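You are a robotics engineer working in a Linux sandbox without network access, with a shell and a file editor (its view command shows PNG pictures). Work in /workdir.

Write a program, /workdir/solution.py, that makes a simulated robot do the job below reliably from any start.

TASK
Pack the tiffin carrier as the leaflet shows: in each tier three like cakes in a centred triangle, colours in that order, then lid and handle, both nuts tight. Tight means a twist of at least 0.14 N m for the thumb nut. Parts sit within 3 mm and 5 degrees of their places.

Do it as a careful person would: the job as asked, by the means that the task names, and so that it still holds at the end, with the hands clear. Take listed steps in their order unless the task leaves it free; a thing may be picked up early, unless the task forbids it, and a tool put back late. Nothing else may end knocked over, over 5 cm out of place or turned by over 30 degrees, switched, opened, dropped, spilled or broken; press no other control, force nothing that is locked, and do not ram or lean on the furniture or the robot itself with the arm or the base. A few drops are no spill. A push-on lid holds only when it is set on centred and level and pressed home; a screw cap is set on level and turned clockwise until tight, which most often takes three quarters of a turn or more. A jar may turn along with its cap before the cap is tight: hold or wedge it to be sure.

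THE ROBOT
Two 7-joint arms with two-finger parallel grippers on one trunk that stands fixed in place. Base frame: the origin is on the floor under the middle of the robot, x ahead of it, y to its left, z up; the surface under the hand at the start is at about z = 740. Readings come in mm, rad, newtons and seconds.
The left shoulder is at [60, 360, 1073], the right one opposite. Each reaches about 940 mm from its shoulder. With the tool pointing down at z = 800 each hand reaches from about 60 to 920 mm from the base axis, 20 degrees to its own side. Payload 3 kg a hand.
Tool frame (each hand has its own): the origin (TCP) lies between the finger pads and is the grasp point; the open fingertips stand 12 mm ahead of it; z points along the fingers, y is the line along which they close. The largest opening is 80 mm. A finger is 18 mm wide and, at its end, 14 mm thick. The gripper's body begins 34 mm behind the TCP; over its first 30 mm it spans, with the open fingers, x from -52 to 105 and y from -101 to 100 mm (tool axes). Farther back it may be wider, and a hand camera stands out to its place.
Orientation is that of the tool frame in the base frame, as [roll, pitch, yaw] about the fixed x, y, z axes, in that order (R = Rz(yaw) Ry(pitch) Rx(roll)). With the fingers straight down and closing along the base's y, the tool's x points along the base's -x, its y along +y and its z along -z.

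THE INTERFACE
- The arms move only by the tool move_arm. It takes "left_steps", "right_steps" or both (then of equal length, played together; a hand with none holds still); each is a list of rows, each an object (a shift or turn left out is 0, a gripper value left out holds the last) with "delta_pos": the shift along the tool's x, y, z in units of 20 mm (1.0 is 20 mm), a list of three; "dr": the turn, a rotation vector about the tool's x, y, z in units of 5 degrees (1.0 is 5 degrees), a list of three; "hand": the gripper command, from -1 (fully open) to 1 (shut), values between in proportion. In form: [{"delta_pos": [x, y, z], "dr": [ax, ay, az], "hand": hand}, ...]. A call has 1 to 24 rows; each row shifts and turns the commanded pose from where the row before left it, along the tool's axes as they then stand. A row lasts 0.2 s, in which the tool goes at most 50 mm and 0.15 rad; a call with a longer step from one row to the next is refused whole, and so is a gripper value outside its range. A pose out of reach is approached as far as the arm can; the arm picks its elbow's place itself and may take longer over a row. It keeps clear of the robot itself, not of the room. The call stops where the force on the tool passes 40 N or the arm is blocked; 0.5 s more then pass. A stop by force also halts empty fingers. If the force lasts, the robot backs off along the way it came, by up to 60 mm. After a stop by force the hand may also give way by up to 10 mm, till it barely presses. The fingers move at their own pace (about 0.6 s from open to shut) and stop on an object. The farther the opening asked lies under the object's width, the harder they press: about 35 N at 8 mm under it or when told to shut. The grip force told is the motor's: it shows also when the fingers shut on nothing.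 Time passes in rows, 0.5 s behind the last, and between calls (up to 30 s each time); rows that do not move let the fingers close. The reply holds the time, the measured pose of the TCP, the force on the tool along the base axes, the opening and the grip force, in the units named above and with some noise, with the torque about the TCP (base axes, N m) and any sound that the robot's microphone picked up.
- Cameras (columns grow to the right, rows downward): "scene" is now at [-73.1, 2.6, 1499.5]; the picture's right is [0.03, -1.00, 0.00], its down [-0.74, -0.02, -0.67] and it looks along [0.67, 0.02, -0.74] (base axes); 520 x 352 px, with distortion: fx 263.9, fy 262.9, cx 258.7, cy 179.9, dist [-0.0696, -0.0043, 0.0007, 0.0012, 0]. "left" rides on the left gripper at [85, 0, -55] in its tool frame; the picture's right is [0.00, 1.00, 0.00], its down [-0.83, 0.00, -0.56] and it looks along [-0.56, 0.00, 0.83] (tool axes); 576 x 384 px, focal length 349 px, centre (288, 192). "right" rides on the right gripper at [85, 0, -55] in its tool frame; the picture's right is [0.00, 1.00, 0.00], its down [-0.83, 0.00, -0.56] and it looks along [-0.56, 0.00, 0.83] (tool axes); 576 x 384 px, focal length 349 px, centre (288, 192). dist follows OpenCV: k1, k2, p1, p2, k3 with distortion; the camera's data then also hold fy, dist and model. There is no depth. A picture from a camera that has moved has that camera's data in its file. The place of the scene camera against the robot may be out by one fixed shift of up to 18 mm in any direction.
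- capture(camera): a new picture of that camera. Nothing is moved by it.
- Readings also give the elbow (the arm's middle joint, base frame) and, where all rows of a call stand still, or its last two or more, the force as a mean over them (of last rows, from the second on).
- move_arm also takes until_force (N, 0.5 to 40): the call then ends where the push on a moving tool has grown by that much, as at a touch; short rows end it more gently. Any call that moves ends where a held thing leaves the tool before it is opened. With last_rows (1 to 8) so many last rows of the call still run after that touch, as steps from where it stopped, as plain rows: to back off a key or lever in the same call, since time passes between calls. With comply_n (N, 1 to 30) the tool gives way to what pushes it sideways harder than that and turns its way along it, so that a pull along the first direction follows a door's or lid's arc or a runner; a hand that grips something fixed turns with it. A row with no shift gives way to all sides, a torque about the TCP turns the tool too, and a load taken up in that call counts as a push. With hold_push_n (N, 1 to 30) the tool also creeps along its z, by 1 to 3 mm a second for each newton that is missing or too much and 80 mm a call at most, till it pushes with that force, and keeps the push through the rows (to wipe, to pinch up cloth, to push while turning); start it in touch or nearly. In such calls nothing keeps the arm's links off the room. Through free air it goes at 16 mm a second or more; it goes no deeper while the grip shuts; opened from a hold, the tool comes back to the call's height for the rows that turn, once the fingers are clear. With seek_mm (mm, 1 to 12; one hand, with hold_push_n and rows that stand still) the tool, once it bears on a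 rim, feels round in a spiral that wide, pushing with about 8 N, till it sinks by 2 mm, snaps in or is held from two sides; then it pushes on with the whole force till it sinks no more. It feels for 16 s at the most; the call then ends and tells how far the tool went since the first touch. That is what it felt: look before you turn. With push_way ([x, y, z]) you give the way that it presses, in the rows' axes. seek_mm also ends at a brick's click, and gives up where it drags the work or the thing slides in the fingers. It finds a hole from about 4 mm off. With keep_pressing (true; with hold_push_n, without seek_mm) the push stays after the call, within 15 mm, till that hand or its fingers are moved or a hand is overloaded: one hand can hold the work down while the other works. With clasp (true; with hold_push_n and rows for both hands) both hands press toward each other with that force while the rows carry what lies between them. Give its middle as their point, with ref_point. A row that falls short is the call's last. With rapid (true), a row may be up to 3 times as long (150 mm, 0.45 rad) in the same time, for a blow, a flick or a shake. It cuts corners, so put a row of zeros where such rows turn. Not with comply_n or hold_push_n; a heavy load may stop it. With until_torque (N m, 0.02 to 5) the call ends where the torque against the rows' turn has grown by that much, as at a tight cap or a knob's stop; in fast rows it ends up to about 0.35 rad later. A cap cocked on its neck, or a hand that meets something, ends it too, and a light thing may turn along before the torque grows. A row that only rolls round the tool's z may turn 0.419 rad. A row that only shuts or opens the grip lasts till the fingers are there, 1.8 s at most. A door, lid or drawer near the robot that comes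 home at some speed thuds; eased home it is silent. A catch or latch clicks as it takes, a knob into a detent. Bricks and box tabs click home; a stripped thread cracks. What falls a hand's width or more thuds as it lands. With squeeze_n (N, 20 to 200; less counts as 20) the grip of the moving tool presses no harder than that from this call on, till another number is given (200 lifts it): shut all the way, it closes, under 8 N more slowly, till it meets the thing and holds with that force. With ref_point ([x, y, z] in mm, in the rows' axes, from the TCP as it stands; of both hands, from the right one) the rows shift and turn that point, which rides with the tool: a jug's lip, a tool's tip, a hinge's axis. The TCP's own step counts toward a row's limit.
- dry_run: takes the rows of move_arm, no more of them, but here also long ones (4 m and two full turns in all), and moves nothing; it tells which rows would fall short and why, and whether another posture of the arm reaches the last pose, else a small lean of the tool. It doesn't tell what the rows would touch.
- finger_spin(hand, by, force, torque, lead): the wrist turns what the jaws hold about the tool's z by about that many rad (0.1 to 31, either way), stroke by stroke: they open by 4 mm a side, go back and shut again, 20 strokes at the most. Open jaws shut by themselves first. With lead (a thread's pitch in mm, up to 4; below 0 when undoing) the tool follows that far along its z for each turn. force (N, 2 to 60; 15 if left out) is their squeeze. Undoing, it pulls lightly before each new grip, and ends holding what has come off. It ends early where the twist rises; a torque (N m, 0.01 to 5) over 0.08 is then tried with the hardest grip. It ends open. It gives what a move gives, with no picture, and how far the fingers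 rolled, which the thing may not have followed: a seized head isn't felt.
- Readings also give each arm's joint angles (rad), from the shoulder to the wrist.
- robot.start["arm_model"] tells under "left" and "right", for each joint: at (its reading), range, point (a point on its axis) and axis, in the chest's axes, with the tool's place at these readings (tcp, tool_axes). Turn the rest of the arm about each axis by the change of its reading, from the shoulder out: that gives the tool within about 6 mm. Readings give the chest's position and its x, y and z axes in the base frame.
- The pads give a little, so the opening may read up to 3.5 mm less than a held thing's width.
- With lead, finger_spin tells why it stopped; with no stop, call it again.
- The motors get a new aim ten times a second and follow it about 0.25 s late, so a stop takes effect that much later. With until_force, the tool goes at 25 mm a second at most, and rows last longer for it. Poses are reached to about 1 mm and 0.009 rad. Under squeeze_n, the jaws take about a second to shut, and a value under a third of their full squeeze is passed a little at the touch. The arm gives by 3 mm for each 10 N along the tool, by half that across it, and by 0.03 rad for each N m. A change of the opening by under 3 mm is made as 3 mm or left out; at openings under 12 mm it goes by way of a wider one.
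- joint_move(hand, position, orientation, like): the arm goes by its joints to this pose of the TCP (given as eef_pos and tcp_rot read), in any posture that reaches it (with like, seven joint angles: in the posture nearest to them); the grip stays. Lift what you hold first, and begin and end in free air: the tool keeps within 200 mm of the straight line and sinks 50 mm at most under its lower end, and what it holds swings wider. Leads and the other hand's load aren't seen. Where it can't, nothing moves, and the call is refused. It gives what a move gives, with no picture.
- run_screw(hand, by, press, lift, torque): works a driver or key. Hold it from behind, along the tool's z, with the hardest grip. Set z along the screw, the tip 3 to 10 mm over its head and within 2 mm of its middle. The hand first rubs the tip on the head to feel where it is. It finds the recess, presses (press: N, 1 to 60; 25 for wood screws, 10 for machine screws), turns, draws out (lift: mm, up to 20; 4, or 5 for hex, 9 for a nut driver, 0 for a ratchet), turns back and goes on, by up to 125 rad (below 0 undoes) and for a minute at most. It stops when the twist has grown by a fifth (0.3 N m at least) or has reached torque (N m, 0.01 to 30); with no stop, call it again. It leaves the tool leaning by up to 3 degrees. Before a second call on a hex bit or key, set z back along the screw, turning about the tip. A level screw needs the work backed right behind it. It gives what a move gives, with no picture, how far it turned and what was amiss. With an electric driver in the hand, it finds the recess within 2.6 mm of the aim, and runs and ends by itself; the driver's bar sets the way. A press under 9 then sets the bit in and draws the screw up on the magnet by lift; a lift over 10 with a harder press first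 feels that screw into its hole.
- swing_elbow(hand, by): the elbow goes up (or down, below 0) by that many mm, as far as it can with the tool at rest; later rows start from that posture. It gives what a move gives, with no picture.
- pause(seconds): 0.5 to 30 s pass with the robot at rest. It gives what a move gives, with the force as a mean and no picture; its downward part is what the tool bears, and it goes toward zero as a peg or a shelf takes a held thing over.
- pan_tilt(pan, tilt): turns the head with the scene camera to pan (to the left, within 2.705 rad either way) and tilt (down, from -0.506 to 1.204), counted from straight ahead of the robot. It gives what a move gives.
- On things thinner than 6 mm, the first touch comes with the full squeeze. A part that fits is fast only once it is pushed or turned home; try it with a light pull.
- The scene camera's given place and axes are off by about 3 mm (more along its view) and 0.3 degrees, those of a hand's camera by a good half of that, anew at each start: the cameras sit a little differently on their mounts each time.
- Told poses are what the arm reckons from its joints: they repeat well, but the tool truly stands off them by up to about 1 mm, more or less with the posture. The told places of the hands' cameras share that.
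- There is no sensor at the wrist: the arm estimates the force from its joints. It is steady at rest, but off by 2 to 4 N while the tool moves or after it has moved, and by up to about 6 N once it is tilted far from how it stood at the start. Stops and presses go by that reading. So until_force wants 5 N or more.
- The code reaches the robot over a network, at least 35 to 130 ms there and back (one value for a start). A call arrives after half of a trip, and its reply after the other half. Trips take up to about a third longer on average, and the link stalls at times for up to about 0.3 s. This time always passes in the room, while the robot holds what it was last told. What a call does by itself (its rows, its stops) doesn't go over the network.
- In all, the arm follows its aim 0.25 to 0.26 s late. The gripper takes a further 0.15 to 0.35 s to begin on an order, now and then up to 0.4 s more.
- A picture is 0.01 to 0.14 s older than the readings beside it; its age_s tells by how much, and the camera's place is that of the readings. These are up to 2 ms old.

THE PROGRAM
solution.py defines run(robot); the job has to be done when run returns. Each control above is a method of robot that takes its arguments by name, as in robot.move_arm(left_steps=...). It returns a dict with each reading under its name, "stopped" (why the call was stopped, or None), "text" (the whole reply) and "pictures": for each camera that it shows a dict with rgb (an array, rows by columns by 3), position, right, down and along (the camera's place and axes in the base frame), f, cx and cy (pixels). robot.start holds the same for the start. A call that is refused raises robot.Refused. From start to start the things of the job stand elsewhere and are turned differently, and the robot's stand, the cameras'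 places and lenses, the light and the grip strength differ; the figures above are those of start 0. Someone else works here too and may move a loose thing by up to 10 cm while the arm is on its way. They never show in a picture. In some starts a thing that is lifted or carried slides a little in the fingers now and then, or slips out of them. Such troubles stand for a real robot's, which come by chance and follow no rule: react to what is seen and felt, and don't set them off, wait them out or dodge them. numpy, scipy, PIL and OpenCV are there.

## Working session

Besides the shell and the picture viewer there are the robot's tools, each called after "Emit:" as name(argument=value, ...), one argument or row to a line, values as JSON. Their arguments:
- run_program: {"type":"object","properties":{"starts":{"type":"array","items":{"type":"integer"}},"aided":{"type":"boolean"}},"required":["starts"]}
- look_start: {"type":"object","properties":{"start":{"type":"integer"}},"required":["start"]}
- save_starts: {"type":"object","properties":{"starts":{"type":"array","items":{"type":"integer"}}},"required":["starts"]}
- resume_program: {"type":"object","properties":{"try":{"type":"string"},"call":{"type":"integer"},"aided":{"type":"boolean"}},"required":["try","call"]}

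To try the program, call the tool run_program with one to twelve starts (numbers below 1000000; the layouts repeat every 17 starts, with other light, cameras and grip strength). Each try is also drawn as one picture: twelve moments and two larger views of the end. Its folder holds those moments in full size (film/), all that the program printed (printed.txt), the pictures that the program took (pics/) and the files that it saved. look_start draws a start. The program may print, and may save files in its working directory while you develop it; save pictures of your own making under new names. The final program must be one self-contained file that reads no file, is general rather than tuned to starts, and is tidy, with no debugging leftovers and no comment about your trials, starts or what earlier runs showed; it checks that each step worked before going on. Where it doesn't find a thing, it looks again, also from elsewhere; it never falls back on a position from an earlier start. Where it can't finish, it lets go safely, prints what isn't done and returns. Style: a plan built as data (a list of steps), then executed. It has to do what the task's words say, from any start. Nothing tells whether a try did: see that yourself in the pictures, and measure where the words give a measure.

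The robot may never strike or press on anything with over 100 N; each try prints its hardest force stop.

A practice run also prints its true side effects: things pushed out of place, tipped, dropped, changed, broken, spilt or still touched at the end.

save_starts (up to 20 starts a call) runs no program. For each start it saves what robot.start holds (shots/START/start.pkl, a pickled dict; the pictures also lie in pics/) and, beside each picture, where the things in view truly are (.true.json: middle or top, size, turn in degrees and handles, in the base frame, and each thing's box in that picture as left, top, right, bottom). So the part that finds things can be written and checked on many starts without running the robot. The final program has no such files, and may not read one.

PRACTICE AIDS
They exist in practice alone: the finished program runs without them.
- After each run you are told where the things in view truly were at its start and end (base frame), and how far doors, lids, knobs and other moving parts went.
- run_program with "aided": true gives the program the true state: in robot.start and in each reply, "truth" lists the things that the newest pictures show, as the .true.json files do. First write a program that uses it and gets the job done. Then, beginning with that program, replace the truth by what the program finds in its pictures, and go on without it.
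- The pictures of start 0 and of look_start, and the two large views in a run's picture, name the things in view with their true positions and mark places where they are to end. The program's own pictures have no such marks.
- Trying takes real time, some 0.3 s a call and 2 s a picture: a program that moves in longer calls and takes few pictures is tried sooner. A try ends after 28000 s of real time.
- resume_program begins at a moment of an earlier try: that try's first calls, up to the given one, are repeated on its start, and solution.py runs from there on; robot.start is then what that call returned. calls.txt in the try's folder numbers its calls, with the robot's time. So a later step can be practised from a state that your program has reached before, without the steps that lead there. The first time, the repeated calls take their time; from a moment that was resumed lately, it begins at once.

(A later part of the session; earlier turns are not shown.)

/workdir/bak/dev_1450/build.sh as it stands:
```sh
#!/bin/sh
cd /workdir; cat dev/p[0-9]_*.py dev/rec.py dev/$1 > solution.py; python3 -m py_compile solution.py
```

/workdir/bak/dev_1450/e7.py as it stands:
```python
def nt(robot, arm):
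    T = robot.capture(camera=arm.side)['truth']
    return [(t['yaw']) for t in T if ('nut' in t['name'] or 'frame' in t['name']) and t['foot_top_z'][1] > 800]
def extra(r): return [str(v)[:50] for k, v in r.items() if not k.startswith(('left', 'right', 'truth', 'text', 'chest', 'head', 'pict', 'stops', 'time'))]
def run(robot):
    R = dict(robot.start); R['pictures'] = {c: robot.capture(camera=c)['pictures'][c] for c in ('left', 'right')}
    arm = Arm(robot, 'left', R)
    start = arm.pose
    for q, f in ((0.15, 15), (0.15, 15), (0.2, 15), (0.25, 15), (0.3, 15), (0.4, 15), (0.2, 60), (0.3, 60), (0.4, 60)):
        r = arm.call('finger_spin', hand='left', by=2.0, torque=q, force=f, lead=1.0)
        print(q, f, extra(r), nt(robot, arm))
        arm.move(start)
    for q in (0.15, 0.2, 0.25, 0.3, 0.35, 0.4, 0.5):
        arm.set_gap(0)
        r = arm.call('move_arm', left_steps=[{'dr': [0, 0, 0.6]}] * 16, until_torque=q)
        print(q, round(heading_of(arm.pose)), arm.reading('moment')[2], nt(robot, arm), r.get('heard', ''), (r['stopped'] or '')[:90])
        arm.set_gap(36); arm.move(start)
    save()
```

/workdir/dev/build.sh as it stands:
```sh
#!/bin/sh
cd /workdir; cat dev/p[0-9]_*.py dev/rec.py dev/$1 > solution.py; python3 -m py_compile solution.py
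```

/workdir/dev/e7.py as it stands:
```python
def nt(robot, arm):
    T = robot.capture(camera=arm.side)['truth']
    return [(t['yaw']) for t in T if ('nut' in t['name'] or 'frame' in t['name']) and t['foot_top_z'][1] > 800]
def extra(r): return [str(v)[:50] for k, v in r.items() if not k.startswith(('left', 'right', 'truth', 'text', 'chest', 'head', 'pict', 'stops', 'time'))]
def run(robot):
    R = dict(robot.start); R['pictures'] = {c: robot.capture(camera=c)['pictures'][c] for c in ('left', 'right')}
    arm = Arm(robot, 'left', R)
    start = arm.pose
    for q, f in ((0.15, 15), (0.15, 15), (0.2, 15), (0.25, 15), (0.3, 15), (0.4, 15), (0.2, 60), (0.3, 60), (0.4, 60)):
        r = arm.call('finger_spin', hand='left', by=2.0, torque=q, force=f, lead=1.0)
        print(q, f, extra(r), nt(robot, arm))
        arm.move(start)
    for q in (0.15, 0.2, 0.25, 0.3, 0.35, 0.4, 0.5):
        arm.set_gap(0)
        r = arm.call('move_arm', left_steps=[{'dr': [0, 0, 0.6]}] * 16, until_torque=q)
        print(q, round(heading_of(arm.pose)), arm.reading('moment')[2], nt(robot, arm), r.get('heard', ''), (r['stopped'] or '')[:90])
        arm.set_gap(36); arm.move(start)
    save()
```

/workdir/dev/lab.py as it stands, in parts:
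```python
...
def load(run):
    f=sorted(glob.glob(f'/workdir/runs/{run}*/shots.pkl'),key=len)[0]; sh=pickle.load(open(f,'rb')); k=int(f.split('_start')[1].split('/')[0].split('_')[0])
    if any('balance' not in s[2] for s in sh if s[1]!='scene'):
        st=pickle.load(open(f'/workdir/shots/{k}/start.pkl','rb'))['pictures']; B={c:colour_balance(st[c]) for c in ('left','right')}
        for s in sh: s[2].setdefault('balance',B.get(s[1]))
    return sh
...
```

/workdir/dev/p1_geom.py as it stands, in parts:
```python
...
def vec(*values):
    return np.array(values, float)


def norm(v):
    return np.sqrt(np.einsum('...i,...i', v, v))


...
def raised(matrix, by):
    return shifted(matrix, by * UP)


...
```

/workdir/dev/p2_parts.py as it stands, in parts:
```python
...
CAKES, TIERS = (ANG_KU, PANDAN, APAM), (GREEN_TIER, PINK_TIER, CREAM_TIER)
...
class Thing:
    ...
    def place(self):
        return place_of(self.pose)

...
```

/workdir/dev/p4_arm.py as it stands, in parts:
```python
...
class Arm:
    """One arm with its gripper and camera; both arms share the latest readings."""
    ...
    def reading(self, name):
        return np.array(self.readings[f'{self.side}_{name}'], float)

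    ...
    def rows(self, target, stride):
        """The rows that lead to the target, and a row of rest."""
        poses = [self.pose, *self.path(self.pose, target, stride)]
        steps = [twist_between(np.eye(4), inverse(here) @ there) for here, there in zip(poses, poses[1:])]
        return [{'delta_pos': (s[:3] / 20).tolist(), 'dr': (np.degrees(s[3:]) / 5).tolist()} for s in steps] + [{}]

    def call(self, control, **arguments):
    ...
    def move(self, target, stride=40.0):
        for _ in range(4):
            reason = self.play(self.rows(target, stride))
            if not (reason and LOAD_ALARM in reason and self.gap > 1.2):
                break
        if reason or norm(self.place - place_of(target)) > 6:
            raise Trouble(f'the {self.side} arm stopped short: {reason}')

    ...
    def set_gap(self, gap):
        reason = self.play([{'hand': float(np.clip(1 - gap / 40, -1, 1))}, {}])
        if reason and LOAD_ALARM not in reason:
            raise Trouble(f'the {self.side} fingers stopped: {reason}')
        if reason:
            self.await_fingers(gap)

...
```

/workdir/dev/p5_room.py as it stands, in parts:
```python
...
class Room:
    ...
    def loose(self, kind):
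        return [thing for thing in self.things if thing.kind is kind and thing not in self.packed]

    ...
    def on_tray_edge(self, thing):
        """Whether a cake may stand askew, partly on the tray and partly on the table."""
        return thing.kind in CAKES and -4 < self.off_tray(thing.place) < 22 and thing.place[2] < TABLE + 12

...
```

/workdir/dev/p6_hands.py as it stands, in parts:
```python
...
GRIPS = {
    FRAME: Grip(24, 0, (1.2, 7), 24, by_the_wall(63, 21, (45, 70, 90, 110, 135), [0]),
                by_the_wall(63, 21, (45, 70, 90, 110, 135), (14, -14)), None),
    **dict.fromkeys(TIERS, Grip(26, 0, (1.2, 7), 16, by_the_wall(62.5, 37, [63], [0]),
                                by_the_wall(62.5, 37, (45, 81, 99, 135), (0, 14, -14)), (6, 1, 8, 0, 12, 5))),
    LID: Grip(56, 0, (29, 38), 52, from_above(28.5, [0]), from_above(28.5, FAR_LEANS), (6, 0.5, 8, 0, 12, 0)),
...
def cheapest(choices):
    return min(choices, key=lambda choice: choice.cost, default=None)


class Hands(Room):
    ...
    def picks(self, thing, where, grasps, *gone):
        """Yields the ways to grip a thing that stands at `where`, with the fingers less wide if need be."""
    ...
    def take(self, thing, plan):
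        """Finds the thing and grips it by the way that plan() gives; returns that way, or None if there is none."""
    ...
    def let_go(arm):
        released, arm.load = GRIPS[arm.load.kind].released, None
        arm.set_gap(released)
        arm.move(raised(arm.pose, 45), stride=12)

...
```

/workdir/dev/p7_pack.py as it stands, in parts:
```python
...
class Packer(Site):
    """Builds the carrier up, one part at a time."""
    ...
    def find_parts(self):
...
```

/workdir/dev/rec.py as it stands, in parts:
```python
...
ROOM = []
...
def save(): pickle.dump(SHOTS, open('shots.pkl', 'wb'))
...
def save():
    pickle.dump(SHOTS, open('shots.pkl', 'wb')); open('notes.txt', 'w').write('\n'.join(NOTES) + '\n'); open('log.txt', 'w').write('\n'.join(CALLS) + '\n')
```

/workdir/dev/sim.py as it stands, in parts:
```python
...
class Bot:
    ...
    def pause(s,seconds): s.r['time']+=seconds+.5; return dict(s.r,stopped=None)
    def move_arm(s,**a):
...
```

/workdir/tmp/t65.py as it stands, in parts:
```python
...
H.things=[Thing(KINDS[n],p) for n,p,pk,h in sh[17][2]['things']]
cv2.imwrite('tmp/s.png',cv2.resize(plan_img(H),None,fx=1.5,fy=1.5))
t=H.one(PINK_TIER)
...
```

```bash
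cd /workdir; ls runs/047_start41 runs/052_start46; cat runs/047_start41/calls.txt | tail -5; ls runs/050_start41; find . -newer dev/e7.py -name "*.py" | xargs ls -lt | head -40
```

```text
runs/047_start41:
calls.txt
film
film.png
k.pkl
pics
printed.txt
solution.py

runs/052_start46:
calls.txt
film
film.png
log.txt
notes.txt
pics
printed.txt
shots.pkl
solution.py
249 263.1 s capture
250 263.2 s capture
251 264.2 s pause
252 265.6 s move_arm
253 266.9 s move_arm
calls.txt
film
film.png
printed.txt
solution.py
-rw-r--r-- 1 agent agent   725 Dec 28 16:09 ./tmp/t65.py
-rw-r--r-- 1 agent agent 93150 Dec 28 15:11 ./runs/052_start26/solution.py
-rw-r--r-- 1 agent agent 93150 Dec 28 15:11 ./runs/052_start20/solution.py
-rw-r--r-- 1 agent agent 93150 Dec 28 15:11 ./runs/052_start21/solution.py
-rw-r--r-- 1 agent agent 93150 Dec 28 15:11 ./runs/052_start46/solution.py
-rw-r--r-- 1 agent agent 93150 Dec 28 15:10 ./solution.py
-rw-r--r-- 1 agent agent  1902 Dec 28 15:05 ./tmp/t26.py
-rw-r--r-- 1 agent agent   582 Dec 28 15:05 ./tmp/t25.py
-rw-r--r-- 1 agent agent  5371 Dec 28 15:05 ./dev/sim.py
-rw-r--r-- 1 agent agent 22154 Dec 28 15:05 ./dev/p6_hands.py
-rw-r--r-- 1 agent agent 10892 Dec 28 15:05 ./dev/p5_room.py
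-rw-r--r-- 1 agent agent  2664 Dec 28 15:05 ./tmp/e.py
-rw-r--r-- 1 agent agent   422 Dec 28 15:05 ./tmp/t69.py
-rw-r--r-- 1 agent agent 14587 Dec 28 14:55 ./dev/p7_pack.py
-rw-r--r-- 1 agent agent 90025 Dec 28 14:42 ./runs/051_start12/solution.py
-rw-r--r-- 1 agent agent 90025 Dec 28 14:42 ./runs/051_start3/solution.py
-rw-r--r-- 1 agent agent    84 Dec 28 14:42 ./dev/short.py
-rw-r--r-- 1 agent agent  8727 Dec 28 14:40 ./dev/p4_arm.py
-rw-r--r-- 1 agent agent 11744 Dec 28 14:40 ./dev/p2_parts.py
-rw-r--r-- 1 agent agent  4967 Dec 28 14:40 ./dev/p1_geom.py
-rw-r--r-- 1 agent agent   456 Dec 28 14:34 ./dev/p0_head.py
-rw-r--r-- 1 agent agent    68 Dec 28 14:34 ./bak/dev_1450/full.py
-rw-r--r-- 1 agent agent  1977 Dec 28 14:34 ./bak/dev_1450/e6_body.py
-rw-r--r-- 1 agent agent  2029 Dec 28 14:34 ./bak/dev_1450/p8_plan.py
-rw-r--r-- 1 agent agent  2843 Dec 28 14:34 ./bak/dev_1450/e5_body.py
-rw-r--r-- 1 agent agent  4259 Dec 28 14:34 ./bak/dev_1450/state3.py
-rw-r--r-- 1 agent agent  1145 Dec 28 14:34 ./bak/dev_1450/e7.py
-rw-r--r-- 1 agent agent  3864 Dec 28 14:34 ./bak/dev_1450/sim.py
-rw-r--r-- 1 agent agent  8504 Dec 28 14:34 ./bak/dev_1450/p4_arm.py
-rw-r--r-- 1 agent agent  1790 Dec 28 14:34 ./bak/dev_1450/e3.py
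-rw-r--r-- 1 agent agent  7102 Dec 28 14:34 ./bak/dev_1450/e5.py
-rw-r--r-- 1 agent agent  6236 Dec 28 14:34 ./bak/dev_1450/e6.py
-rw-r--r-- 1 agent agent  1491 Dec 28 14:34 ./bak/dev_1450/show.py
-rw-r--r-- 1 agent agent 14473 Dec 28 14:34 ./bak/dev_1450/p7_pack.py
-rw-r--r-- 1 agent agent   551 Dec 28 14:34 ./bak/dev_1450/e4.py
-rw-r--r-- 1 agent agent   465 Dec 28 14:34 ./bak/dev_1450/p0_head.py
-rw-r--r-- 1 agent agent 18652 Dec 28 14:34 ./bak/dev_1450/p6_hands.py
-rw-r--r-- 1 agent agent 10072 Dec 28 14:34 ./bak/dev_1450/p5_room.py
-rw-r--r-- 1 agent agent   657 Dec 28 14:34 ./bak/dev_1450/e1.py
-rw-r--r-- 1 agent agent 11524 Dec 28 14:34 ./bak/dev_1450/p2_parts.py
```

```bash
cd /workdir; cat runs/047_start41/solution.py; echo ------; cat runs/049_start41/solution.py; echo -----; cat runs/050_start41/solution.py; cat runs/050_start41/printed.txt | tail -3; sed -n 240,253p runs/047_start41/calls.txt; tail -c 600 runs/047_start41/printed.txt
```

```text
import pickle
def run(robot):
    def hand(gap): return {'hand': 1 - gap / 40}
    def s(r): return '%.2f:%.1f/%.1f%s' % (r['time'] - t0, r['right_finger_gap'], r['right_grip_force'], '!' if r.get('stopped') else '')
    log = []
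    for pre in (35.2, None, 38):
        for k in range(3):
            r = robot.move_arm(right_steps=[hand(44), {}])
            if pre: r = robot.move_arm(right_steps=[hand(pre), {}])
            t0 = r['time']; out = [s(r)]
            r = robot.move_arm(right_steps=[dict(hand(32.8), delta_pos=[0, 0, 0.001])]); out.append(s(r))
            log.append([robot.capture(camera='right')['pictures']['right']['rgb'][290:380] for _ in range(12)])
            r = robot.pause(seconds=0.5); out.append(s(r))
            print(pre, ' '.join(out))
    robot.move_arm(right_steps=[hand(44), {}])
    robot.move_arm(right_steps=[{'delta_pos': [0, 0, -1]}] * 4)
    pickle.dump(log, open('k.pkl', 'wb'))
------
def run(robot):
    side = min(('left', 'right'), key=lambda c: robot.start[c + '_eef_pos'][2])
    def go(gap): return robot.move_arm(**{side + '_steps': [{'hand': 1 - gap / 40}, {}]})
    def s(r): return '%.1f/%.1f%s' % (r[side + '_finger_gap'], r[side + '_grip_force'], '!' if r.get('stopped') else '')
    for seq in ((52, 34), (52, 33), (41, 34), (41, 33), (41, 38, 34), (41, 37, 33.5), (41, 36.2, 33), (41, 35.2, 32.8)):
        out = []
        for k in range(7):
            go(seq[0]); robot.pause(seconds=6)
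            for g in seq[1:]: r = go(g)
            out.append(s(r) + ',' + s(robot.pause(seconds=0.5)))
        print(seq, '  '.join(out))
    go(44)
    robot.move_arm(**{side + '_steps': [{'delta_pos': [0, 0, -1]}] * 4})
-----
def run(robot):
    side = min(('left', 'right'), key=lambda c: robot.start[c + '_eef_pos'][2])
    T = [robot.start['time']]
    def h(gap, dz=0): return {'hand': 1 - gap / 40, 'delta_pos': [0, 0, dz / 20]}
    def play(rows, **o): return robot.move_arm(**{side + '_steps': rows}, **o)
    def s(r):
        dt, T[0] = r['time'] - T[0], r['time']
        return '%.1f:%.1f/%.1f%s' % (dt, r[side + '_finger_gap'], r[side + '_grip_force'], '!' if r.get('stopped') else '')
    def series(name, start, rows, rest=6, **o):
        out = []
        for k in range(8):
            play([h(start), {}]); s(robot.pause(seconds=rest))
            out.append(s(play(rows, **o)) + ',' + s(robot.pause(seconds=0.5)).split(':')[1])
        print(name, '  '.join(out))
    series('moving', 41, [h(33.3, 0.3), h(33.3, -0.3)] * 3)
    series('ramp', 41, [h(g) for g in (38, 36, 35, 34, 33.3)] + [{}])
    series('ramp moving', 41, [h(g, d) for g, d in zip((39, 38, 37, 36, 35, 34, 33.3, 33.3), (0.3, -0.3) * 4)])
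    series('squeeze', 41, [h(33.3), {}], squeeze_n=20)
    series('squeeze52', 52, [h(33.3), {}], squeeze_n=20)
    play([h(44), {}], squeeze_n=200)
    play([{'delta_pos': [0, 0, -1]}] * 4)
    series('air', 41, [h(33.3), {}], 0.5)
    series('air small', 35.2, [h(32.8), {}], 0.5)
    series('air 38', 38, [h(34), {}], 0.5)
air 1.2:33.0/0.1,33.0/0.0  1.2:33.0/0.1,33.0/0.0  1.2:33.0/0.2,33.0/0.0  1.2:33.0/0.1,33.0/0.1  1.1:33.0/0.1,33.0/0.0  1.3:33.0/0.1,33.0/0.1  1.3:33.0/0.0,33.0/0.0  1.1:33.0/0.0,33.0/0.1
air small 1.4:33.0/0.0,33.0/0.0  1.0:33.0/0.0,33.0/0.1  1.0:33.0/0.0,33.0/0.1  1.0:33.0/0.0,33.0/0.0  0.9:33.0/0.1,33.0/0.0  1.4:33.0/0.0,33.0/0.0  1.4:33.0/0.0,33.0/0.0  0.9:33.0/0.0,33.0/0.1
air 38 1.1:34.2/0.1,34.2/0.0  1.2:34.2/0.0,34.2/0.1  1.4:34.2/0.1,34.2/0.1  1.4:34.2/0.1,34.2/0.1  1.4:34.2/0.1,34.2/0.0  1.5:34.2/0.0,34.2/0.0  1.4:34.2/0.0,34.2/0.1  1.3:34.2/0.0,34.2/0.0
240 262.6 s capture
241 262.7 s capture
242 262.7 s capture
243 262.8 s capture
244 262.9 s capture
245 262.9 s capture
246 263.0 s capture
247 263.0 s capture
248 263.1 s capture
249 263.1 s capture
250 263.2 s capture
251 264.2 s pause
252 265.6 s move_arm
253 266.9 s move_arm
35.2 0.00:35.1/0.5 1.10:27.4/12.6! 2.80:28.3/15.8
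35.2 0.00:35.6/0.0 1.30:32.8/1.0 3.10:32.8/1.0
35.2 0.00:34.9/0.1 1.20:32.2/1.1 2.90:32.2/1.5
None 0.00:44.2/0.0 1.40:31.4/1.6 3.10:31.4/2.1
None 0.00:44.4/0.1 1.10:32.8/1.0 3.00:32.8/1.2
None 0.00:43.8/0.1 1.80:31.4/1.8 3.70:31.4/2.6
38 0.00:38.4/0.0 1.20:32.8/1.5! 3.00:32.8/1.2
38 0.00:37.7/0.1 1.10:33.0/0.7 2.90:33.0/1.4
38 0.00:38.1/0.0 1.40:31.6/2.8 3.10:31.4/1.8
```

```bash
cd /workdir; cp -r dev bak/dev_1620; cat > solution.py <<'E'
def run(robot):
    def h(gap, dz=0): return {'hand': 1 - gap / 40, 'delta_pos': [0, 0, dz / 20]}
    def play(rows, **o): return robot.move_arm(left_steps=rows, right_steps=rows, **o)
    T = [0]
    def s(r):
        dt, T[0] = r['time'] - T[0], r['time']
        return '%.1f,%.1f(%.1fs)' % (r['left_finger_gap'], r['right_finger_gap'], dt)
    def reset(g=40): play([h(50), {}]); return s(play([h(g), {}]))
    for moving in (0, 1):
        for d in (0.5, 1, 1.3, 1.7, 2, 2.5, 2.9, 3.3, 4, -1, -2):
            a = reset()
            print('moving' if moving else 'pure', d, a, '->', s(play([h(40 - d, 0.3 * moving), h(40 - d, -0.3 * moving)])), s(robot.pause(seconds=0.5)))
    for moving in (0, 1):
        for step, n in ((0.25, 4), (0.25, 8), (0.25, 14), (0.25, 20), (0.5, 4), (0.5, 9), (1, 2), (1, 4), (1, 5)):
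            a = reset()
            print('ramp', moving, step, n, 40 - step * n, a, '->', s(play([h(40 - step * (k + 1), 0.3 * moving * (-1) ** k) for k in range(n)])), s(robot.pause(seconds=0.5)))
    for d in (0.4, 0.8, 1.2):
        a = reset()
        print('calls', d, a, ' '.join(s(play([h(40 - d * k), {}])) for k in range(1, 9)))
    r = play([h(38), {}]); print(r['text'])
E
```

```text
(no output)
```

Emit:
run_program(
  starts=[0],
  aided=true,
)

```text
start 0: the program ran to its end; ended at 267 s after 191 calls; force stops 0; side effects: none; picture: runs/053_start0/film.png
truly, at the start (base frame, mm): tiffin frame middle [643.0, 101.0, 830.0], turned -92.0 degrees; tiffin tier middle [695.0, 310.0, 763.0], turned -78.0 degrees; ang ku cake middle [422.0, 40.0, 751.0], turned -162.0 degrees; ang ku cake middle [785.0, -260.0, 751.0], turned -114.0 degrees; ang ku cake middle [414.0, -215.0, 751.0], turned -58.0 degrees; tiffin tier middle [718.0, -113.0, 763.0], turned -94.0 degrees; pandan cup cake middle [573.0, -229.0, 757.0], turned -112.0 degrees; pandan cup cake middle [417.0, -132.0, 751.0], turned 4.0 degrees; pandan cup cake middle [685.0, -339.0, 751.0], turned 87.0 degrees; tiffin tier middle [828.0, 552.0, 763.0], turned -171.0 degrees; apam cake middle [416.0, 145.0, 753.0], turned 149.0 degrees; apam cake middle [717.0, -273.0, 753.0], turned 84.0 degrees; apam cake middle [537.0, -60.0, 759.0], turned -111.0 degrees; tiffin lid middle [493.0, 315.0, 755.0], turned -117.0 degrees; tiffin handle middle [503.0, 95.0, 762.0], turned -110.0 degrees; thumb nut middle [859.0, 350.0, 747.0], turned 42.0 degrees
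truly, at the end (base frame, mm): tiffin frame middle [643.0, 101.0, 830.0], turned -92.0 degrees; tiffin tier middle [695.0, 310.0, 763.0], turned -78.0 degrees; ang ku cake middle [422.0, 40.0, 751.0], turned -162.0 degrees; ang ku cake middle [785.0, -260.0, 751.0], turned -114.0 degrees; ang ku cake middle [414.0, -215.0, 751.0], turned -58.0 degrees; tiffin tier middle [718.0, -113.0, 763.0], turned -94.0 degrees; pandan cup cake middle [573.0, -229.0, 757.0], turned -112.0 degrees; pandan cup cake middle [417.0, -132.0, 751.0], turned 4.0 degrees; pandan cup cake middle [685.0, -339.0, 751.0], turned 87.0 degrees; tiffin tier middle [828.0, 552.0, 763.0], turned -171.0 degrees; apam cake middle [416.0, 145.0, 753.0], turned 149.0 degrees; apam cake middle [717.0, -273.0, 753.0], turned 84.0 degrees; apam cake middle [537.0, -60.0, 759.0], turned -111.0 degrees; tiffin lid middle [493.0, 315.0, 755.0], turned -117.0 degrees; tiffin handle middle [503.0, 95.0, 762.0], turned -110.0 degrees; thumb nut middle [859.0, 350.0, 747.0], turned 42.0 degrees
1,37.1(1.1s)
ramp 0 0.25 14 36.5 40.1,40.1(2.7s) -> 37.1,37.1(3.4s) 37.1,37.1(1.1s)
ramp 0 0.25 20 35.0 40.1,40.1(2.6s) -> 34.0,34.0(5.1s) 34.0,34.0(1.1s)
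ramp 0 0.5 4 38.0 40.1,40.1(2.9s) -> 37.1,37.1(1.9s) 37.1,37.1(1.2s)
ramp 0 0.5 9 35.5 40.1,40.1(2.8s) -> 37.1,37.1(2.4s) 37.1,37.1(1.1s)
ramp 0 1 2 38 40.1,40.1(2.9s) -> 37.1,37.1(1.5s) 37.1,37.1(1.2s)
ramp 0 1 4 36 40.1,40.1(2.8s) -> 36.0,37.1(1.4s) 36.0,37.1(1.2s)
ramp 0 1 5 35 40.1,40.1(3.0s) -> 34.0,36.0(2.1s) 34.0,36.0(1.1s)
ramp 1 0.25 4 39.0 40.1,40.1(3.3s) -> 40.1,40.1(1.4s) 40.1,40.1(1.1s)
ramp 1 0.25 8 38.0 40.1,40.1(2.8s) -> 37.1,37.1(2.8s) 37.1,37.1(1.1s)
ramp 1 0.25 14 36.5 40.1,40.1(2.8s) -> 37.1,37.1(3.4s) 37.1,37.1(1.1s)
ramp 1 0.25 20 35.0 40.1,40.1(2.9s) -> 34.0,34.0(5.1s) 34.0,34.0(1.1s)
ramp 1 0.5 4 38.0 40.1,40.1(3.0s) -> 37.1,37.1(2.0s) 37.1,37.1(1.1s)
ramp 1 0.5 9 35.5 40.1,40.1(2.6s) -> 37.1,37.1(2.4s) 37.1,37.1(1.1s)
ramp 1 1 2 38 40.1,40.1(2.9s) -> 37.1,37.1(1.5s) 37.1,37.1(1.1s)
ramp 1 1 4 36 40.1,40.1(2.9s) -> 37.1,37.1(1.4s) 37.1,37.1(1.1s)
ramp 1 1 5 35 40.1,40.1(3.0s) -> 34.0,34.0(2.1s) 34.0,34.0(1.2s)
calls 0.4 40.1,40.1(2.6s) 40.1,40.1(1.0s) 40.1,40.1(1.0s) 40.1,40.1(1.0s) 40.1,40.1(1.1s) 37.1,37.1(1.0s) 37.1,37.1(1.0s) 37.1,37.1(1.0s) 37.1,37.1(1.1s)
calls 0.8 40.1,40.1(2.8s) 40.1,40.1(1.0s) 40.1,40.1(1.0s) 37.1,37.1(1.6s) 37.1,37.1(1.0s) 37.1,37.1(1.0s) 34.0,37.1(1.5s) 34.0,34.0(1.6s) 34.0,34.0(1.0s)
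calls 1.2 40.1,40.1(2.6s) 40.1,40.1(1.0s) 37.1,37.1(1.5s) 37.1,37.1(1.1s) 34.0,37.1(1.0s) 34.0,34.0(1.5s) 34.0,34.0(1.0s) 30.9,30.9(1.5s) 30.9,30.9(1.1s)
time: 266.7
left_eef_pos: [482.5, 319.8, 1051.3]
left_tcp_rot: [-3.141, 0.0, 3.141]
left_contact_force: [-0.2, -0.4, 1.2]
left_mean force: [-0.18, -0.4, 1.16]
left_moment: [0.04, -0.07, -0.04]
left_finger_gap: 38.1
left_grip_force: 0.0
left_joint angles: [0.045, -0.349, 0.047, 2.496, 0.019, 0.995, 0.08]
left_elbow: [29.1, 357.9, 1397.9]
right_eef_pos: [601.1, -200.3, 1058.4]
right_tcp_rot: [3.141, 0.002, 3.141]
right_contact_force: [-0.1, 0.1, 0.1]
right_mean force: [-0.06, 0.08, 0.09]
right_moment: [0.04, -0.02, 0.03]
right_finger_gap: 38.1
right_grip_force: 0.1
right_joint angles: [0.202, 0.061, 0.087, 2.028, -0.007, 1.052, 0.291]
right_elbow: [158.1, -333.0, 1382.9]
left joints allow a turn about the tool's z of: [4.538, -2.094]
right joints allow a turn about the tool's z of: [1.745, -3.84]
chest position: [0.0, 0.0, 1073.0]
chest axes: [[1.0, 0.0, 0.0], [0.0, 1.0, 0.0], [0.0, 0.0, 1.0]]
head pan, tilt: [0.03, 0.838]
```

```bash
cd /workdir; head -26 runs/053_start0/printed.txt
```

```text
pure 0.5 40.1,40.1(2.8s) -> 40.1,40.1(1.0s) 40.1,40.1(1.1s)
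pure 1 40.1,40.1(2.9s) -> 40.1,40.1(1.0s) 40.1,40.1(1.1s)
pure 1.3 40.1,40.1(2.8s) -> 40.1,40.1(1.1s) 40.1,40.1(1.1s)
pure 1.7 40.1,40.1(2.8s) -> 40.1,40.1(1.0s) 40.1,40.1(1.1s)
pure 2 40.1,40.1(3.2s) -> 37.1,37.1(1.6s) 37.1,37.1(1.1s)
pure 2.5 40.1,40.1(2.8s) -> 37.1,37.1(1.5s) 37.1,37.1(1.1s)
pure 2.9 40.1,40.1(2.9s) -> 37.1,37.1(1.5s) 37.1,37.1(1.1s)
pure 3.3 40.1,40.1(3.0s) -> 37.1,37.1(1.5s) 37.1,37.1(1.1s)
pure 4 40.1,40.1(2.9s) -> 36.0,36.0(1.0s) 36.0,36.0(1.1s)
pure -1 40.1,40.1(2.6s) -> 40.1,40.1(1.1s) 40.1,40.1(1.1s)
pure -2 40.1,40.1(2.8s) -> 42.8,42.8(1.5s) 42.8,42.8(1.1s)
moving 0.5 40.1,40.1(2.8s) -> 40.1,40.1(1.0s) 40.1,40.1(1.2s)
moving 1 40.1,40.1(2.6s) -> 40.1,40.1(1.0s) 40.1,40.1(1.1s)
moving 1.3 40.1,40.1(2.9s) -> 40.1,40.1(1.0s) 40.1,40.1(1.1s)
moving 1.7 40.1,40.1(2.6s) -> 40.1,40.1(1.0s) 40.1,40.1(1.1s)
moving 2 40.1,40.1(2.7s) -> 37.1,37.1(1.5s) 37.1,37.1(1.1s)
moving 2.5 40.1,40.1(2.8s) -> 37.1,37.1(1.6s) 37.1,37.1(1.1s)
moving 2.9 40.1,40.1(2.6s) -> 37.1,37.1(1.6s) 37.1,37.1(1.0s)
moving 3.3 40.1,40.1(2.9s) -> 37.1,37.1(1.0s) 37.1,37.1(1.1s)
moving 4 40.1,40.1(2.8s) -> 36.0,36.0(1.6s) 36.0,36.0(1.1s)
moving -1 40.1,40.1(2.8s) -> 40.1,40.1(1.0s) 40.1,40.1(1.1s)
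moving -2 40.1,40.1(3.1s) -> 42.8,42.8(1.5s) 42.8,42.8(1.1s)
ramp 0 0.25 4 39.0 40.1,40.1(2.8s) -> 40.1,40.1(1.5s) 40.1,40.1(1.1s)
ramp 0 0.25 8 38.0 40.1,40.1(2.8s) -> 37.1,37.1(2.7s) 37.1,37.1(1.1s)
ramp 0 0.25 14 36.5 40.1,40.1(2.7s) -> 37.1,37.1(3.4s) 37.1,37.1(1.1s)
ramp 0 0.25 20 35.0 40.1,40.1(2.6s) -> 34.0,34.0(5.1s) 34.0,34.0(1.1s)
```

```bash
cd /workdir; cat > tmp/t66.py <<'E'
import pickle,numpy as np,cv2
L=pickle.load(open('runs/047_start41/k.pkl','rb'))
print(len(L),L[0][0].shape)
top=np.hstack([L[0][0],L[1][5]])
K=[np.vstack([np.repeat(im[48:52].mean(0,keepdims=True)[:,188:388],8,0) for im in seq]+[np.zeros((6,200,3))]) for seq in L]
K=np.vstack([np.hstack(K[i:i+3]) for i in (0,3,6)]).astype(np.uint8)
K=cv2.resize(K,(1152,int(K.shape[0]*1.92)),interpolation=cv2.INTER_NEAREST)
cv2.imwrite('tmp/s.png',np.vstack([top,K])[...,::-1])
E
python3 tmp/t66.py
```

```text
9 (90, 576, 3)
```

View /workdir/tmp/s.png

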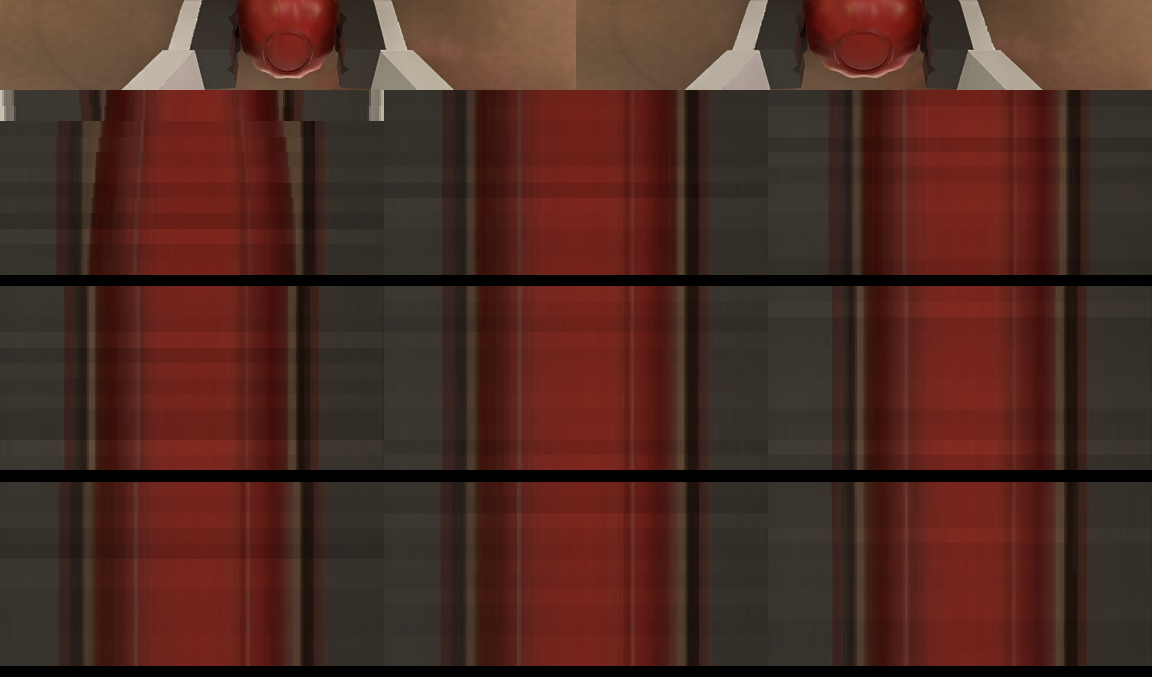

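```bash
cd /workdir; cat > dev/e8.py <<'E'


def run(robot):
    H = Packer(robot); ROOM.append(H)
    H.find_parts()
    def s(arm): return '%.1f/%.1f' % (arm.gap, arm.reading('grip_force'))
    def series(arm, gap):
        thing = CUR[0]; tool = arm.pose; out = []
        for g in (36.5, 36, 35.5, 35, 34.5, 34, 33.5):
            arm.set_gap(g + 5)
            why = arm.play([{'hand': 1 - g / 40, 'delta_pos': [0, 0, 0.01 * (-1) ** k]} for k in range(10)])
            a = '%.1f: %s%s' % (g, s(arm), '!' + why.split()[3] if why else '')
            arm.call('pause', seconds=0.5); a += ',' + s(arm)
            why = arm.play(arm.rows(raised(tool, 8), 4)); a += ' up ' + s(arm) + ('!' if why else '')
            if g < 36:
                T = [t for t in robot.capture(camera=arm.side)['truth'] if 'cake' in t['name']]
                t = min(T, key=lambda t: norm(vec(*t['centre']) - arm.place))
                a += ' z%.0f' % (t['centre'][2] - thing.place[2])
            arm.move(tool, 4)
            out.append(a)
        print(arm.side[0], thing.kind.name, 'z %.1f' % (tool[2, 3] - thing.place[2]), ' | '.join(out))
    Arm.pinch = series
    H.check_grip = lambda arm: None
    CUR = [None]
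    try:
        for kind in CAKES:
            done = 0
            for thing in H.loose(kind):
                CUR[0] = thing
                plan = lambda: cheapest(H.picks(thing, thing.pose, GRIPS[kind].fine[:1]))
                if done < 2 and plan() and not H.on_tray_edge(thing):
                    way = H.take(thing, plan)
                    if way: H.let_go(way.arm); done += 1
    finally:
        save()
E
sh dev/build.sh e8.py
```

```text
(no output)
```

Emit:
run_program(
  starts=[0,1,2],
  aided=true,
)

```text
start 0: the program ran to its end; ended at 482 s after 323 calls; force stops 0; side effects: none; picture: runs/054_start0/film.png
truly, at the start (base frame, mm): tiffin frame middle [643.0, 101.0, 830.0], turned -92.0 degrees; tiffin tier middle [695.0, 310.0, 763.0], turned -78.0 degrees; ang ku cake middle [422.0, 40.0, 751.0], turned -162.0 degrees; ang ku cake middle [785.0, -260.0, 751.0], turned -114.0 degrees; ang ku cake middle [414.0, -215.0, 751.0], turned -58.0 degrees; tiffin tier middle [718.0, -113.0, 763.0], turned -94.0 degrees; pandan cup cake middle [573.0, -229.0, 757.0], turned -112.0 degrees; pandan cup cake middle [417.0, -132.0, 751.0], turned 4.0 degrees; pandan cup cake middle [685.0, -339.0, 751.0], turned 87.0 degrees; tiffin tier middle [828.0, 552.0, 763.0], turned -171.0 degrees; apam cake middle [416.0, 145.0, 753.0], turned 149.0 degrees; apam cake middle [717.0, -273.0, 753.0], turned 84.0 degrees; apam cake middle [537.0, -60.0, 759.0], turned -111.0 degrees; tiffin lid middle [493.0, 315.0, 755.0], turned -117.0 degrees; tiffin handle middle [503.0, 95.0, 762.0], turned -110.0 degrees; thumb nut middle [859.0, 350.0, 747.0], turned 42.0 degrees
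truly, at the end (base frame, mm): tiffin frame middle [643.0, 101.0, 830.0], turned -92.0 degrees; tiffin tier middle [695.0, 310.0, 763.0], turned -78.0 degrees; ang ku cake middle [424.0, 41.0, 751.0], turned -165.0 degrees; ang ku cake middle [413.0, -215.0, 751.0], turned -56.0 degrees; pandan cup cake middle [572.0, -228.0, 757.0], turned -110.0 degrees; pandan cup cake middle [417.0, -132.0, 751.0], turned 4.0 degrees; pandan cup cake middle [684.0, -337.0, 751.0], turned 91.0 degrees; tiffin tier middle [828.0, 552.0, 763.0], turned -171.0 degrees; apam cake middle [416.0, 145.0, 753.0], turned 149.0 degrees; apam cake middle [633.0, -307.0, 753.0], turned 93.0 degrees; apam cake middle [536.0, -59.0, 759.0], turned -115.0 degrees; tiffin lid middle [493.0, 315.0, 755.0], turned -117.0 degrees; tiffin handle middle [503.0, 95.0, 762.0], turned -110.0 degrees; thumb nut middle [743.0, -332.0, 747.0], turned 87.0 degrees; kuih board middle [525.0, -185.0, 743.0], turned -90.0 degrees; leaflet middle [941.0, 9.0, 873.0], turned -92.0 degrees
r red cake z 19.1 36.5: 36.0/1.0,36.0/0.7 up 36.0/0.7 | 36.0: 36.0/0.6,36.0/0.7 up 36.0/0.6 | 35.5: 34.0/1.7,34.0/2.3 up 34.0/2.1 z19 | 35.0: 35.4/0.6,35.4/0.7 up 35.4/0.6 z19 | 34.5: 34.7/1.7,34.7/1.7 up 34.7/1.7 z18 | 34.0: 34.3/2.0,34.3/1.8 up 34.3/1.8 z19 | 33.5: 34.0/1.8,34.0/2.5 up 34.0/2.9 z18
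l red cake z 18.6 36.5: 36.0/0.0,36.0/0.1 up 36.0/0.1 | 36.0: 36.0/0.0,36.0/0.1 up 36.0/0.2 | 35.5: 36.0/0.0,36.0/0.1 up 36.0/0.0 z11 | 35.0: 35.4/0.5,35.4/0.1 up 35.4/0.8 z19 | 34.5: 34.3/0.7!3,34.3/0.7 up 34.3/0.4 z19 | 34.0: 34.3/0.9,34.3/0.6 up 34.3/1.2 z19 | 33.5: 33.7/0.9,33.7/1.2 up 33.7/1.1 z19
r green cake z 21.4 36.5: 37.1/0.1,37.1/0.1 up 37.1/0.1 | 36.0: 36.0/0.3,36.0/1.0 up 36.0/0.4 | 35.5: 35.4/0.9,35.4/1.0 up 35.4/0.7 z20 | 35.0: 35.4/0.1,35.4/1.2 up 35.4/1.4 z20 | 34.5: 34.7/1.0,34.7/1.0 up 34.7/1.4 z20 | 34.0: 34.0/1.5!4,34.0/1.5 up 34.0/1.9 z19 | 33.5: 33.7/2.6!5,33.7/1.8 up 33.7/1.8 z19
r green cake z 22.0 36.5: 36.7/0.1,36.7/0.4 up 36.7/0.2 | 36.0: 35.7/0.2,35.7/0.3 up 35.7/0.4 | 35.5: 35.7/0.2,35.7/0.5 up 35.7/0.3 z20 | 35.0: 35.0/0.4,35.0/1.1 up 35.0/1.1 z20 | 34.5: 34.3/1.5!4,34.3/1.3 up 34.3/1.1 z19 | 34.0: 33.3/2.5!2,33.3/2.1 up 33.3/3.1 z19 | 33.5: 33.7/1.6,33.7/2.1 up 33.7/1.8 z19
r yellow cake z 21.8 36.5: 36.7/0.1,36.7/0.1 up 36.7/0.2 | 36.0: 35.7/0.1,35.7/0.1 up 35.7/0.1 | 35.5: 35.7/0.1,35.7/0.1 up 35.7/0.0 z11 | 35.0: 34.7/0.1,34.7/0.1 up 34.7/0.0 z11 | 34.5: 34.7/0.0,34.7/0.0 up 34.7/0.0 z11 | 34.0: 33.7/0.1,33.7/0.1 up 33.7/0.0 z11 | 33.5: 33.7/0.0,33.7/0.1 up 33.7/0.1 z11
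r yellow cake z 22.6 36.5: 36.7/0.0,36.7/0.0 up 36.7/0.1 | 36.0: 36.0/0.2,36.0/0.1 up 36.0/0.5 | 35.5: 36.0/0.3,36.0/0.2 up 36.0/0.1 z13 | 35.0: 35.0/0.2,35.0/0.2 up 35.0/0.1 z21 | 34.5: 34.3/1.2,34.3/1.3 up 34.3/1.0 z21 | 34.0: 32.6/2.9,32.6/2.1 up 32.6/2.4 z21 | 33.5: 32.3/2.9!4,32.6/2.3 up 32.6/2.8 z21

start 1: the program ran to its end; ended at 482 s after 322 calls; force stops 0; side effects: none; picture: runs/054_start1/film.png
truly, at the start (base frame, mm): tiffin frame middle [671.0, 48.0, 830.0], turned -77.0 degrees; tiffin tier middle [686.0, 250.0, 763.0], turned 178.0 degrees; ang ku cake middle [559.0, -221.0, 757.0], turned -50.0 degrees; ang ku cake middle [836.0, -362.0, 751.0], turned -113.0 degrees; ang ku cake middle [713.0, -333.0, 751.0], turned -42.0 degrees; tiffin tier middle [726.0, -187.0, 763.0], turned 30.0 degrees; pandan cup cake middle [485.0, -227.0, 757.0], turned -2.0 degrees; pandan cup cake middle [798.0, -46.0, 751.0], turned -70.0 degrees; pandan cup cake middle [467.0, -339.0, 757.0], turned 141.0 degrees; tiffin tier middle [739.0, 509.0, 763.0], turned -29.0 degrees; apam cake middle [462.0, 119.0, 753.0], turned 110.0 degrees; apam cake middle [512.0, -457.0, 753.0], turned 128.0 degrees; apam cake middle [719.0, -426.0, 753.0], turned -77.0 degrees; tiffin lid middle [502.0, 284.0, 755.0], turned -81.0 degrees; tiffin handle middle [528.0, 42.0, 762.0], turned -82.0 degrees; thumb nut middle [735.0, 348.0, 747.0], turned 106.0 degrees
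truly, at the end (base frame, mm): tiffin frame middle [671.0, 48.0, 830.0], turned -77.0 degrees; tiffin tier middle [686.0, 250.0, 763.0], turned 178.0 degrees; ang ku cake middle [558.0, -221.0, 757.0], turned -45.0 degrees; ang ku cake middle [836.0, -362.0, 751.0], turned -113.0 degrees; ang ku cake middle [713.0, -332.0, 751.0], turned -42.0 degrees; tiffin tier middle [726.0, -187.0, 763.0], turned 30.0 degrees; pandan cup cake middle [484.0, -225.0, 757.0], turned -2.0 degrees; pandan cup cake middle [798.0, -46.0, 751.0], turned -70.0 degrees; pandan cup cake middle [466.0, -338.0, 757.0], turned 141.0 degrees; tiffin tier middle [739.0, 509.0, 763.0], turned -29.0 degrees; apam cake middle [463.0, 119.0, 753.0], turned 110.0 degrees; apam cake middle [510.0, -456.0, 753.0], turned 130.0 degrees; apam cake middle [719.0, -426.0, 753.0], turned -77.0 degrees; tiffin lid middle [502.0, 284.0, 755.0], turned -81.0 degrees; tiffin handle middle [528.0, 42.0, 762.0], turned -82.0 degrees; thumb nut middle [735.0, 348.0, 747.0], turned 106.0 degrees
r red cake z 18.8 36.5: 36.3/0.1,36.3/0.0 up 36.3/0.2 | 36.0: 36.3/0.0,36.3/0.1 up 36.3/0.0 | 35.5: 35.6/0.4,35.6/1.1 up 35.6/0.6 z18 | 35.0: 35.0/2.1,35.6/0.2 up 35.0/0.0 z11 | 34.5: 34.6/0.6,34.6/1.1 up 34.6/0.6 z18 | 34.0: 34.0/0.7!5,34.0/1.2 up 34.0/0.7 z19 | 33.5: 33.7/1.8!7,33.7/1.4 up 33.7/0.8 z19
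r red cake z 18.0 36.5: 37.0/0.4,37.0/0.3 up 37.0/0.6 | 36.0: 36.0/0.3,36.0/1.3 up 36.0/0.4 | 35.5: 35.3/1.0,35.3/1.1 up 35.3/0.9 z19 | 35.0: 35.3/0.6,35.3/1.5 up 35.3/1.1 z19 | 34.5: 35.0/1.4,35.0/1.0 up 35.0/1.4 z18 | 34.0: 34.6/1.2,34.6/1.9 up 34.6/1.3 z19 | 33.5: 34.3/1.2,34.3/1.7 up 34.3/1.3 z19
r green cake z 22.1 36.5: 36.3/0.1,36.3/0.1 up 36.3/0.3 | 36.0: 34.3/1.7,34.3/1.7 up 34.3/1.3 | 35.5: 35.6/0.4,35.6/1.0 up 35.6/0.9 z19 | 35.0: 35.0/0.8,35.0/1.4 up 35.0/0.9 z19 | 34.5: 34.6/1.0,34.6/1.3 up 34.6/1.4 z19 | 34.0: 34.3/1.5,34.3/1.1 up 34.3/1.3 z19 | 33.5: 34.0/1.4,34.0/1.3 up 34.0/2.2 z19
r green cake z 22.3 36.5: 36.3/0.7,36.3/0.0 up 36.3/0.1 | 36.0: 34.3/1.3,34.3/1.3 up 34.3/1.9 | 35.5: 35.6/1.1,35.6/0.9 up 35.6/1.3 z19 | 35.0: 35.0/0.8,35.0/0.9 up 35.0/0.8 z20 | 34.5: 34.6/1.5,34.6/1.6 up 34.6/1.4 z19 | 34.0: 34.3/1.4,34.3/1.5 up 34.3/1.6 z19 | 33.5: 34.0/1.4,34.0/2.0 up 34.0/2.2 z19
l yellow cake z 22.1 36.5: 36.3/0.5,36.3/0.2 up 36.3/1.0 | 36.0: 34.3/1.5,34.3/1.7 up 34.3/1.3 | 35.5: 35.6/1.0,35.6/0.2 up 35.6/0.7 z20 | 35.0: 35.0/1.3!5,35.0/1.1 up 35.0/1.3 z20 | 34.5: 34.6/0.7!8,34.6/0.9 up 34.6/1.3 z20 | 34.0: 34.3/1.5,34.3/1.5 up 34.3/1.0 z20 | 33.5: 34.0/1.7,34.0/1.4 up 34.0/1.5 z21
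r yellow cake z 21.5 36.5: 36.3/0.1,36.3/0.8 up 36.3/0.5 | 36.0: 36.3/0.5,36.3/0.6 up 36.3/0.7 | 35.5: 35.6/0.9,35.6/0.7 up 35.6/0.5 z21 | 35.0: 35.3/0.8,35.3/0.0 up 35.3/0.7 z20 | 34.5: 34.6/0.9,34.6/0.9 up 34.6/1.1 z21 | 34.0: 34.3/0.7,34.3/0.8 up 34.3/0.9 z22 | 33.5: 33.7/1.2,33.7/1.6 up 33.7/1.2 z23

start 2: the program ran to its end; ended at 477 s after 333 calls; force stops 0; side effects: none; picture: runs/054_start2/film.png
truly, at the start (base frame, mm): tiffin frame middle [677.0, -11.0, 830.0], turned -90.0 degrees; tiffin tier middle [809.0, 202.0, 763.0], turned -93.0 degrees; ang ku cake middle [820.0, -49.0, 751.0], turned 128.0 degrees; ang ku cake middle [586.0, -247.0, 757.0], turned 162.0 degrees; ang ku cake middle [466.0, -213.0, 751.0], turned -148.0 degrees; tiffin tier middle [835.0, -278.0, 763.0], turned 91.0 degrees; pandan cup cake middle [715.0, -227.0, 751.0], turned 158.0 degrees; pandan cup cake middle [704.0, -154.0, 751.0], turned -8.0 degrees; pandan cup cake middle [479.0, -372.0, 751.0], turned 136.0 degrees; tiffin tier middle [573.0, 405.0, 763.0], turned -34.0 degrees; apam cake middle [494.0, -12.0, 753.0], turned 30.0 degrees; apam cake middle [832.0, -447.0, 753.0], turned 44.0 degrees; apam cake middle [574.0, -354.0, 759.0], turned -90.0 degrees; tiffin lid middle [579.0, 209.0, 755.0], turned -80.0 degrees; tiffin handle middle [579.0, -13.0, 762.0], turned -93.0 degrees; thumb nut middle [863.0, 337.0, 747.0], turned 151.0 degrees
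truly, at the end (base frame, mm): tiffin frame middle [677.0, -11.0, 830.0], turned -90.0 degrees; tiffin tier middle [809.0, 202.0, 763.0], turned -93.0 degrees; ang ku cake middle [820.0, -49.0, 751.0], turned 128.0 degrees; ang ku cake middle [601.0, -157.0, 757.0], turned 165.0 degrees; ang ku cake middle [465.0, -211.0, 751.0], turned -147.0 degrees; tiffin tier middle [835.0, -278.0, 763.0], turned 91.0 degrees; pandan cup cake middle [715.0, -227.0, 751.0], turned 158.0 degrees; pandan cup cake middle [703.0, -154.0, 751.0], turned -5.0 degrees; pandan cup cake middle [477.0, -370.0, 751.0], turned 137.0 degrees; tiffin tier middle [573.0, 405.0, 763.0], turned -34.0 degrees; apam cake middle [493.0, -11.0, 753.0], turned 32.0 degrees; apam cake middle [832.0, -447.0, 753.0], turned 44.0 degrees; apam cake middle [572.0, -352.0, 759.0], turned -89.0 degrees; tiffin lid middle [579.0, 209.0, 755.0], turned -80.0 degrees; tiffin handle middle [579.0, -13.0, 762.0], turned -93.0 degrees; thumb nut middle [863.0, 337.0, 747.0], turned 151.0 degrees
r red cake z 19.4 36.5: 36.0/0.3,36.0/0.5 up 36.0/0.1 | 36.0: 36.2/0.6,36.2/0.3 up 36.2/0.6 | 35.5: 35.5/0.6,35.5/0.8 up 35.5/0.7 z17 | 35.0: 33.5/2.1,33.5/2.2 up 33.5/1.7 z18 | 34.5: 32.0/3.1!4,35.0/0.9 up 34.5/1.4! z14 | 34.0: 33.5/1.3!2,33.5/1.6 up 33.5/1.7 z19 | 33.5: 34.0/1.8,34.0/1.2 up 34.0/2.2 z19
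r red cake z 18.5 36.5: 37.0/0.1,37.0/0.0 up 37.0/0.1 | 36.0: 36.0/0.8,36.0/0.4 up 36.0/0.3 | 35.5: 35.2/0.8!3,35.2/0.0 up 35.2/1.3 z18 | 35.0: 34.0/2.1!2,34.0/2.3 up 34.0/2.3 z18 | 34.5: 33.8/2.3!3,34.0/1.5 up 34.0/2.1 z18 | 34.0: 34.2/1.0,34.2/1.3 up 34.2/1.5 z19 | 33.5: 33.8/2.1,33.8/2.0 up 33.8/2.7 z19
r green cake z 21.9 36.5: 36.8/0.1,36.8/0.1 up 36.8/0.1 | 36.0: 36.0/0.5,36.0/0.5 up 36.0/0.0 | 35.5: 33.8/1.4,33.8/1.8 up 33.8/2.3 z18 | 35.0: 35.0/1.4!3,35.0/0.8 up 35.0/0.9 z19 | 34.5: 34.2/1.0!3,34.2/1.4 up 34.2/1.5 z19 | 34.0: 33.5/1.6!2,33.5/2.1 up 33.5/2.2 z19 | 33.5: 34.0/1.6,34.0/2.0 up 34.0/1.8 z18
r green cake z 22.2 36.5: 37.0/0.0,37.0/0.1 up 37.0/0.0 | 36.0: 36.0/0.2,36.0/0.6 up 36.0/0.2 | 35.5: 36.5/0.2,36.5/0.1 up 36.5/0.0 z11 | 35.0: 36.2/0.0,36.2/0.1 up 36.2/0.0 z11 | 34.5: 34.5/0.5,34.5/0.8 up 34.5/1.0 z19 | 34.0: 32.8/2.2,32.8/2.5 up 32.8/2.0 z18 | 33.5: 32.8/2.1!2,32.8/2.4 up 32.8/2.2 z19
r yellow cake z 21.7 36.5: 36.8/0.1,36.8/0.2 up 36.8/0.1 | 36.0: 35.8/0.1,35.8/0.1 up 35.8/0.3 | 35.5: 36.0/0.2,36.0/0.1 up 36.0/0.6 z21 | 35.0: 35.0/0.3,35.0/0.4 up 35.0/0.2 z21 | 34.5: 34.2/1.2!4,34.2/1.4 up 34.2/1.0 z21 | 34.0: 33.8/0.0!4,33.8/0.2 up 33.8/0.3 z20 | 33.5: 34.8/0.1,34.8/0.0 up 34.8/0.2 z13
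r yellow cake z 22.0 36.5: 36.8/0.1,36.8/0.1 up 36.8/0.1 | 36.0: 35.8/0.9,35.8/0.2 up 35.8/0.8 | 35.5: 36.5/0.1,36.5/0.0 up 36.5/0.0 z13 | 35.0: 34.8/0.3,34.8/0.4 up 34.8/0.8 z22 | 34.5: 33.0/1.5,33.0/2.5 up 33.0/1.8 z22 | 34.0: 34.2/1.0,34.2/1.0 up 34.2/0.7 z22 | 33.5: 33.5/1.4!5,33.5/1.1 up 33.5/1.5 z21
```

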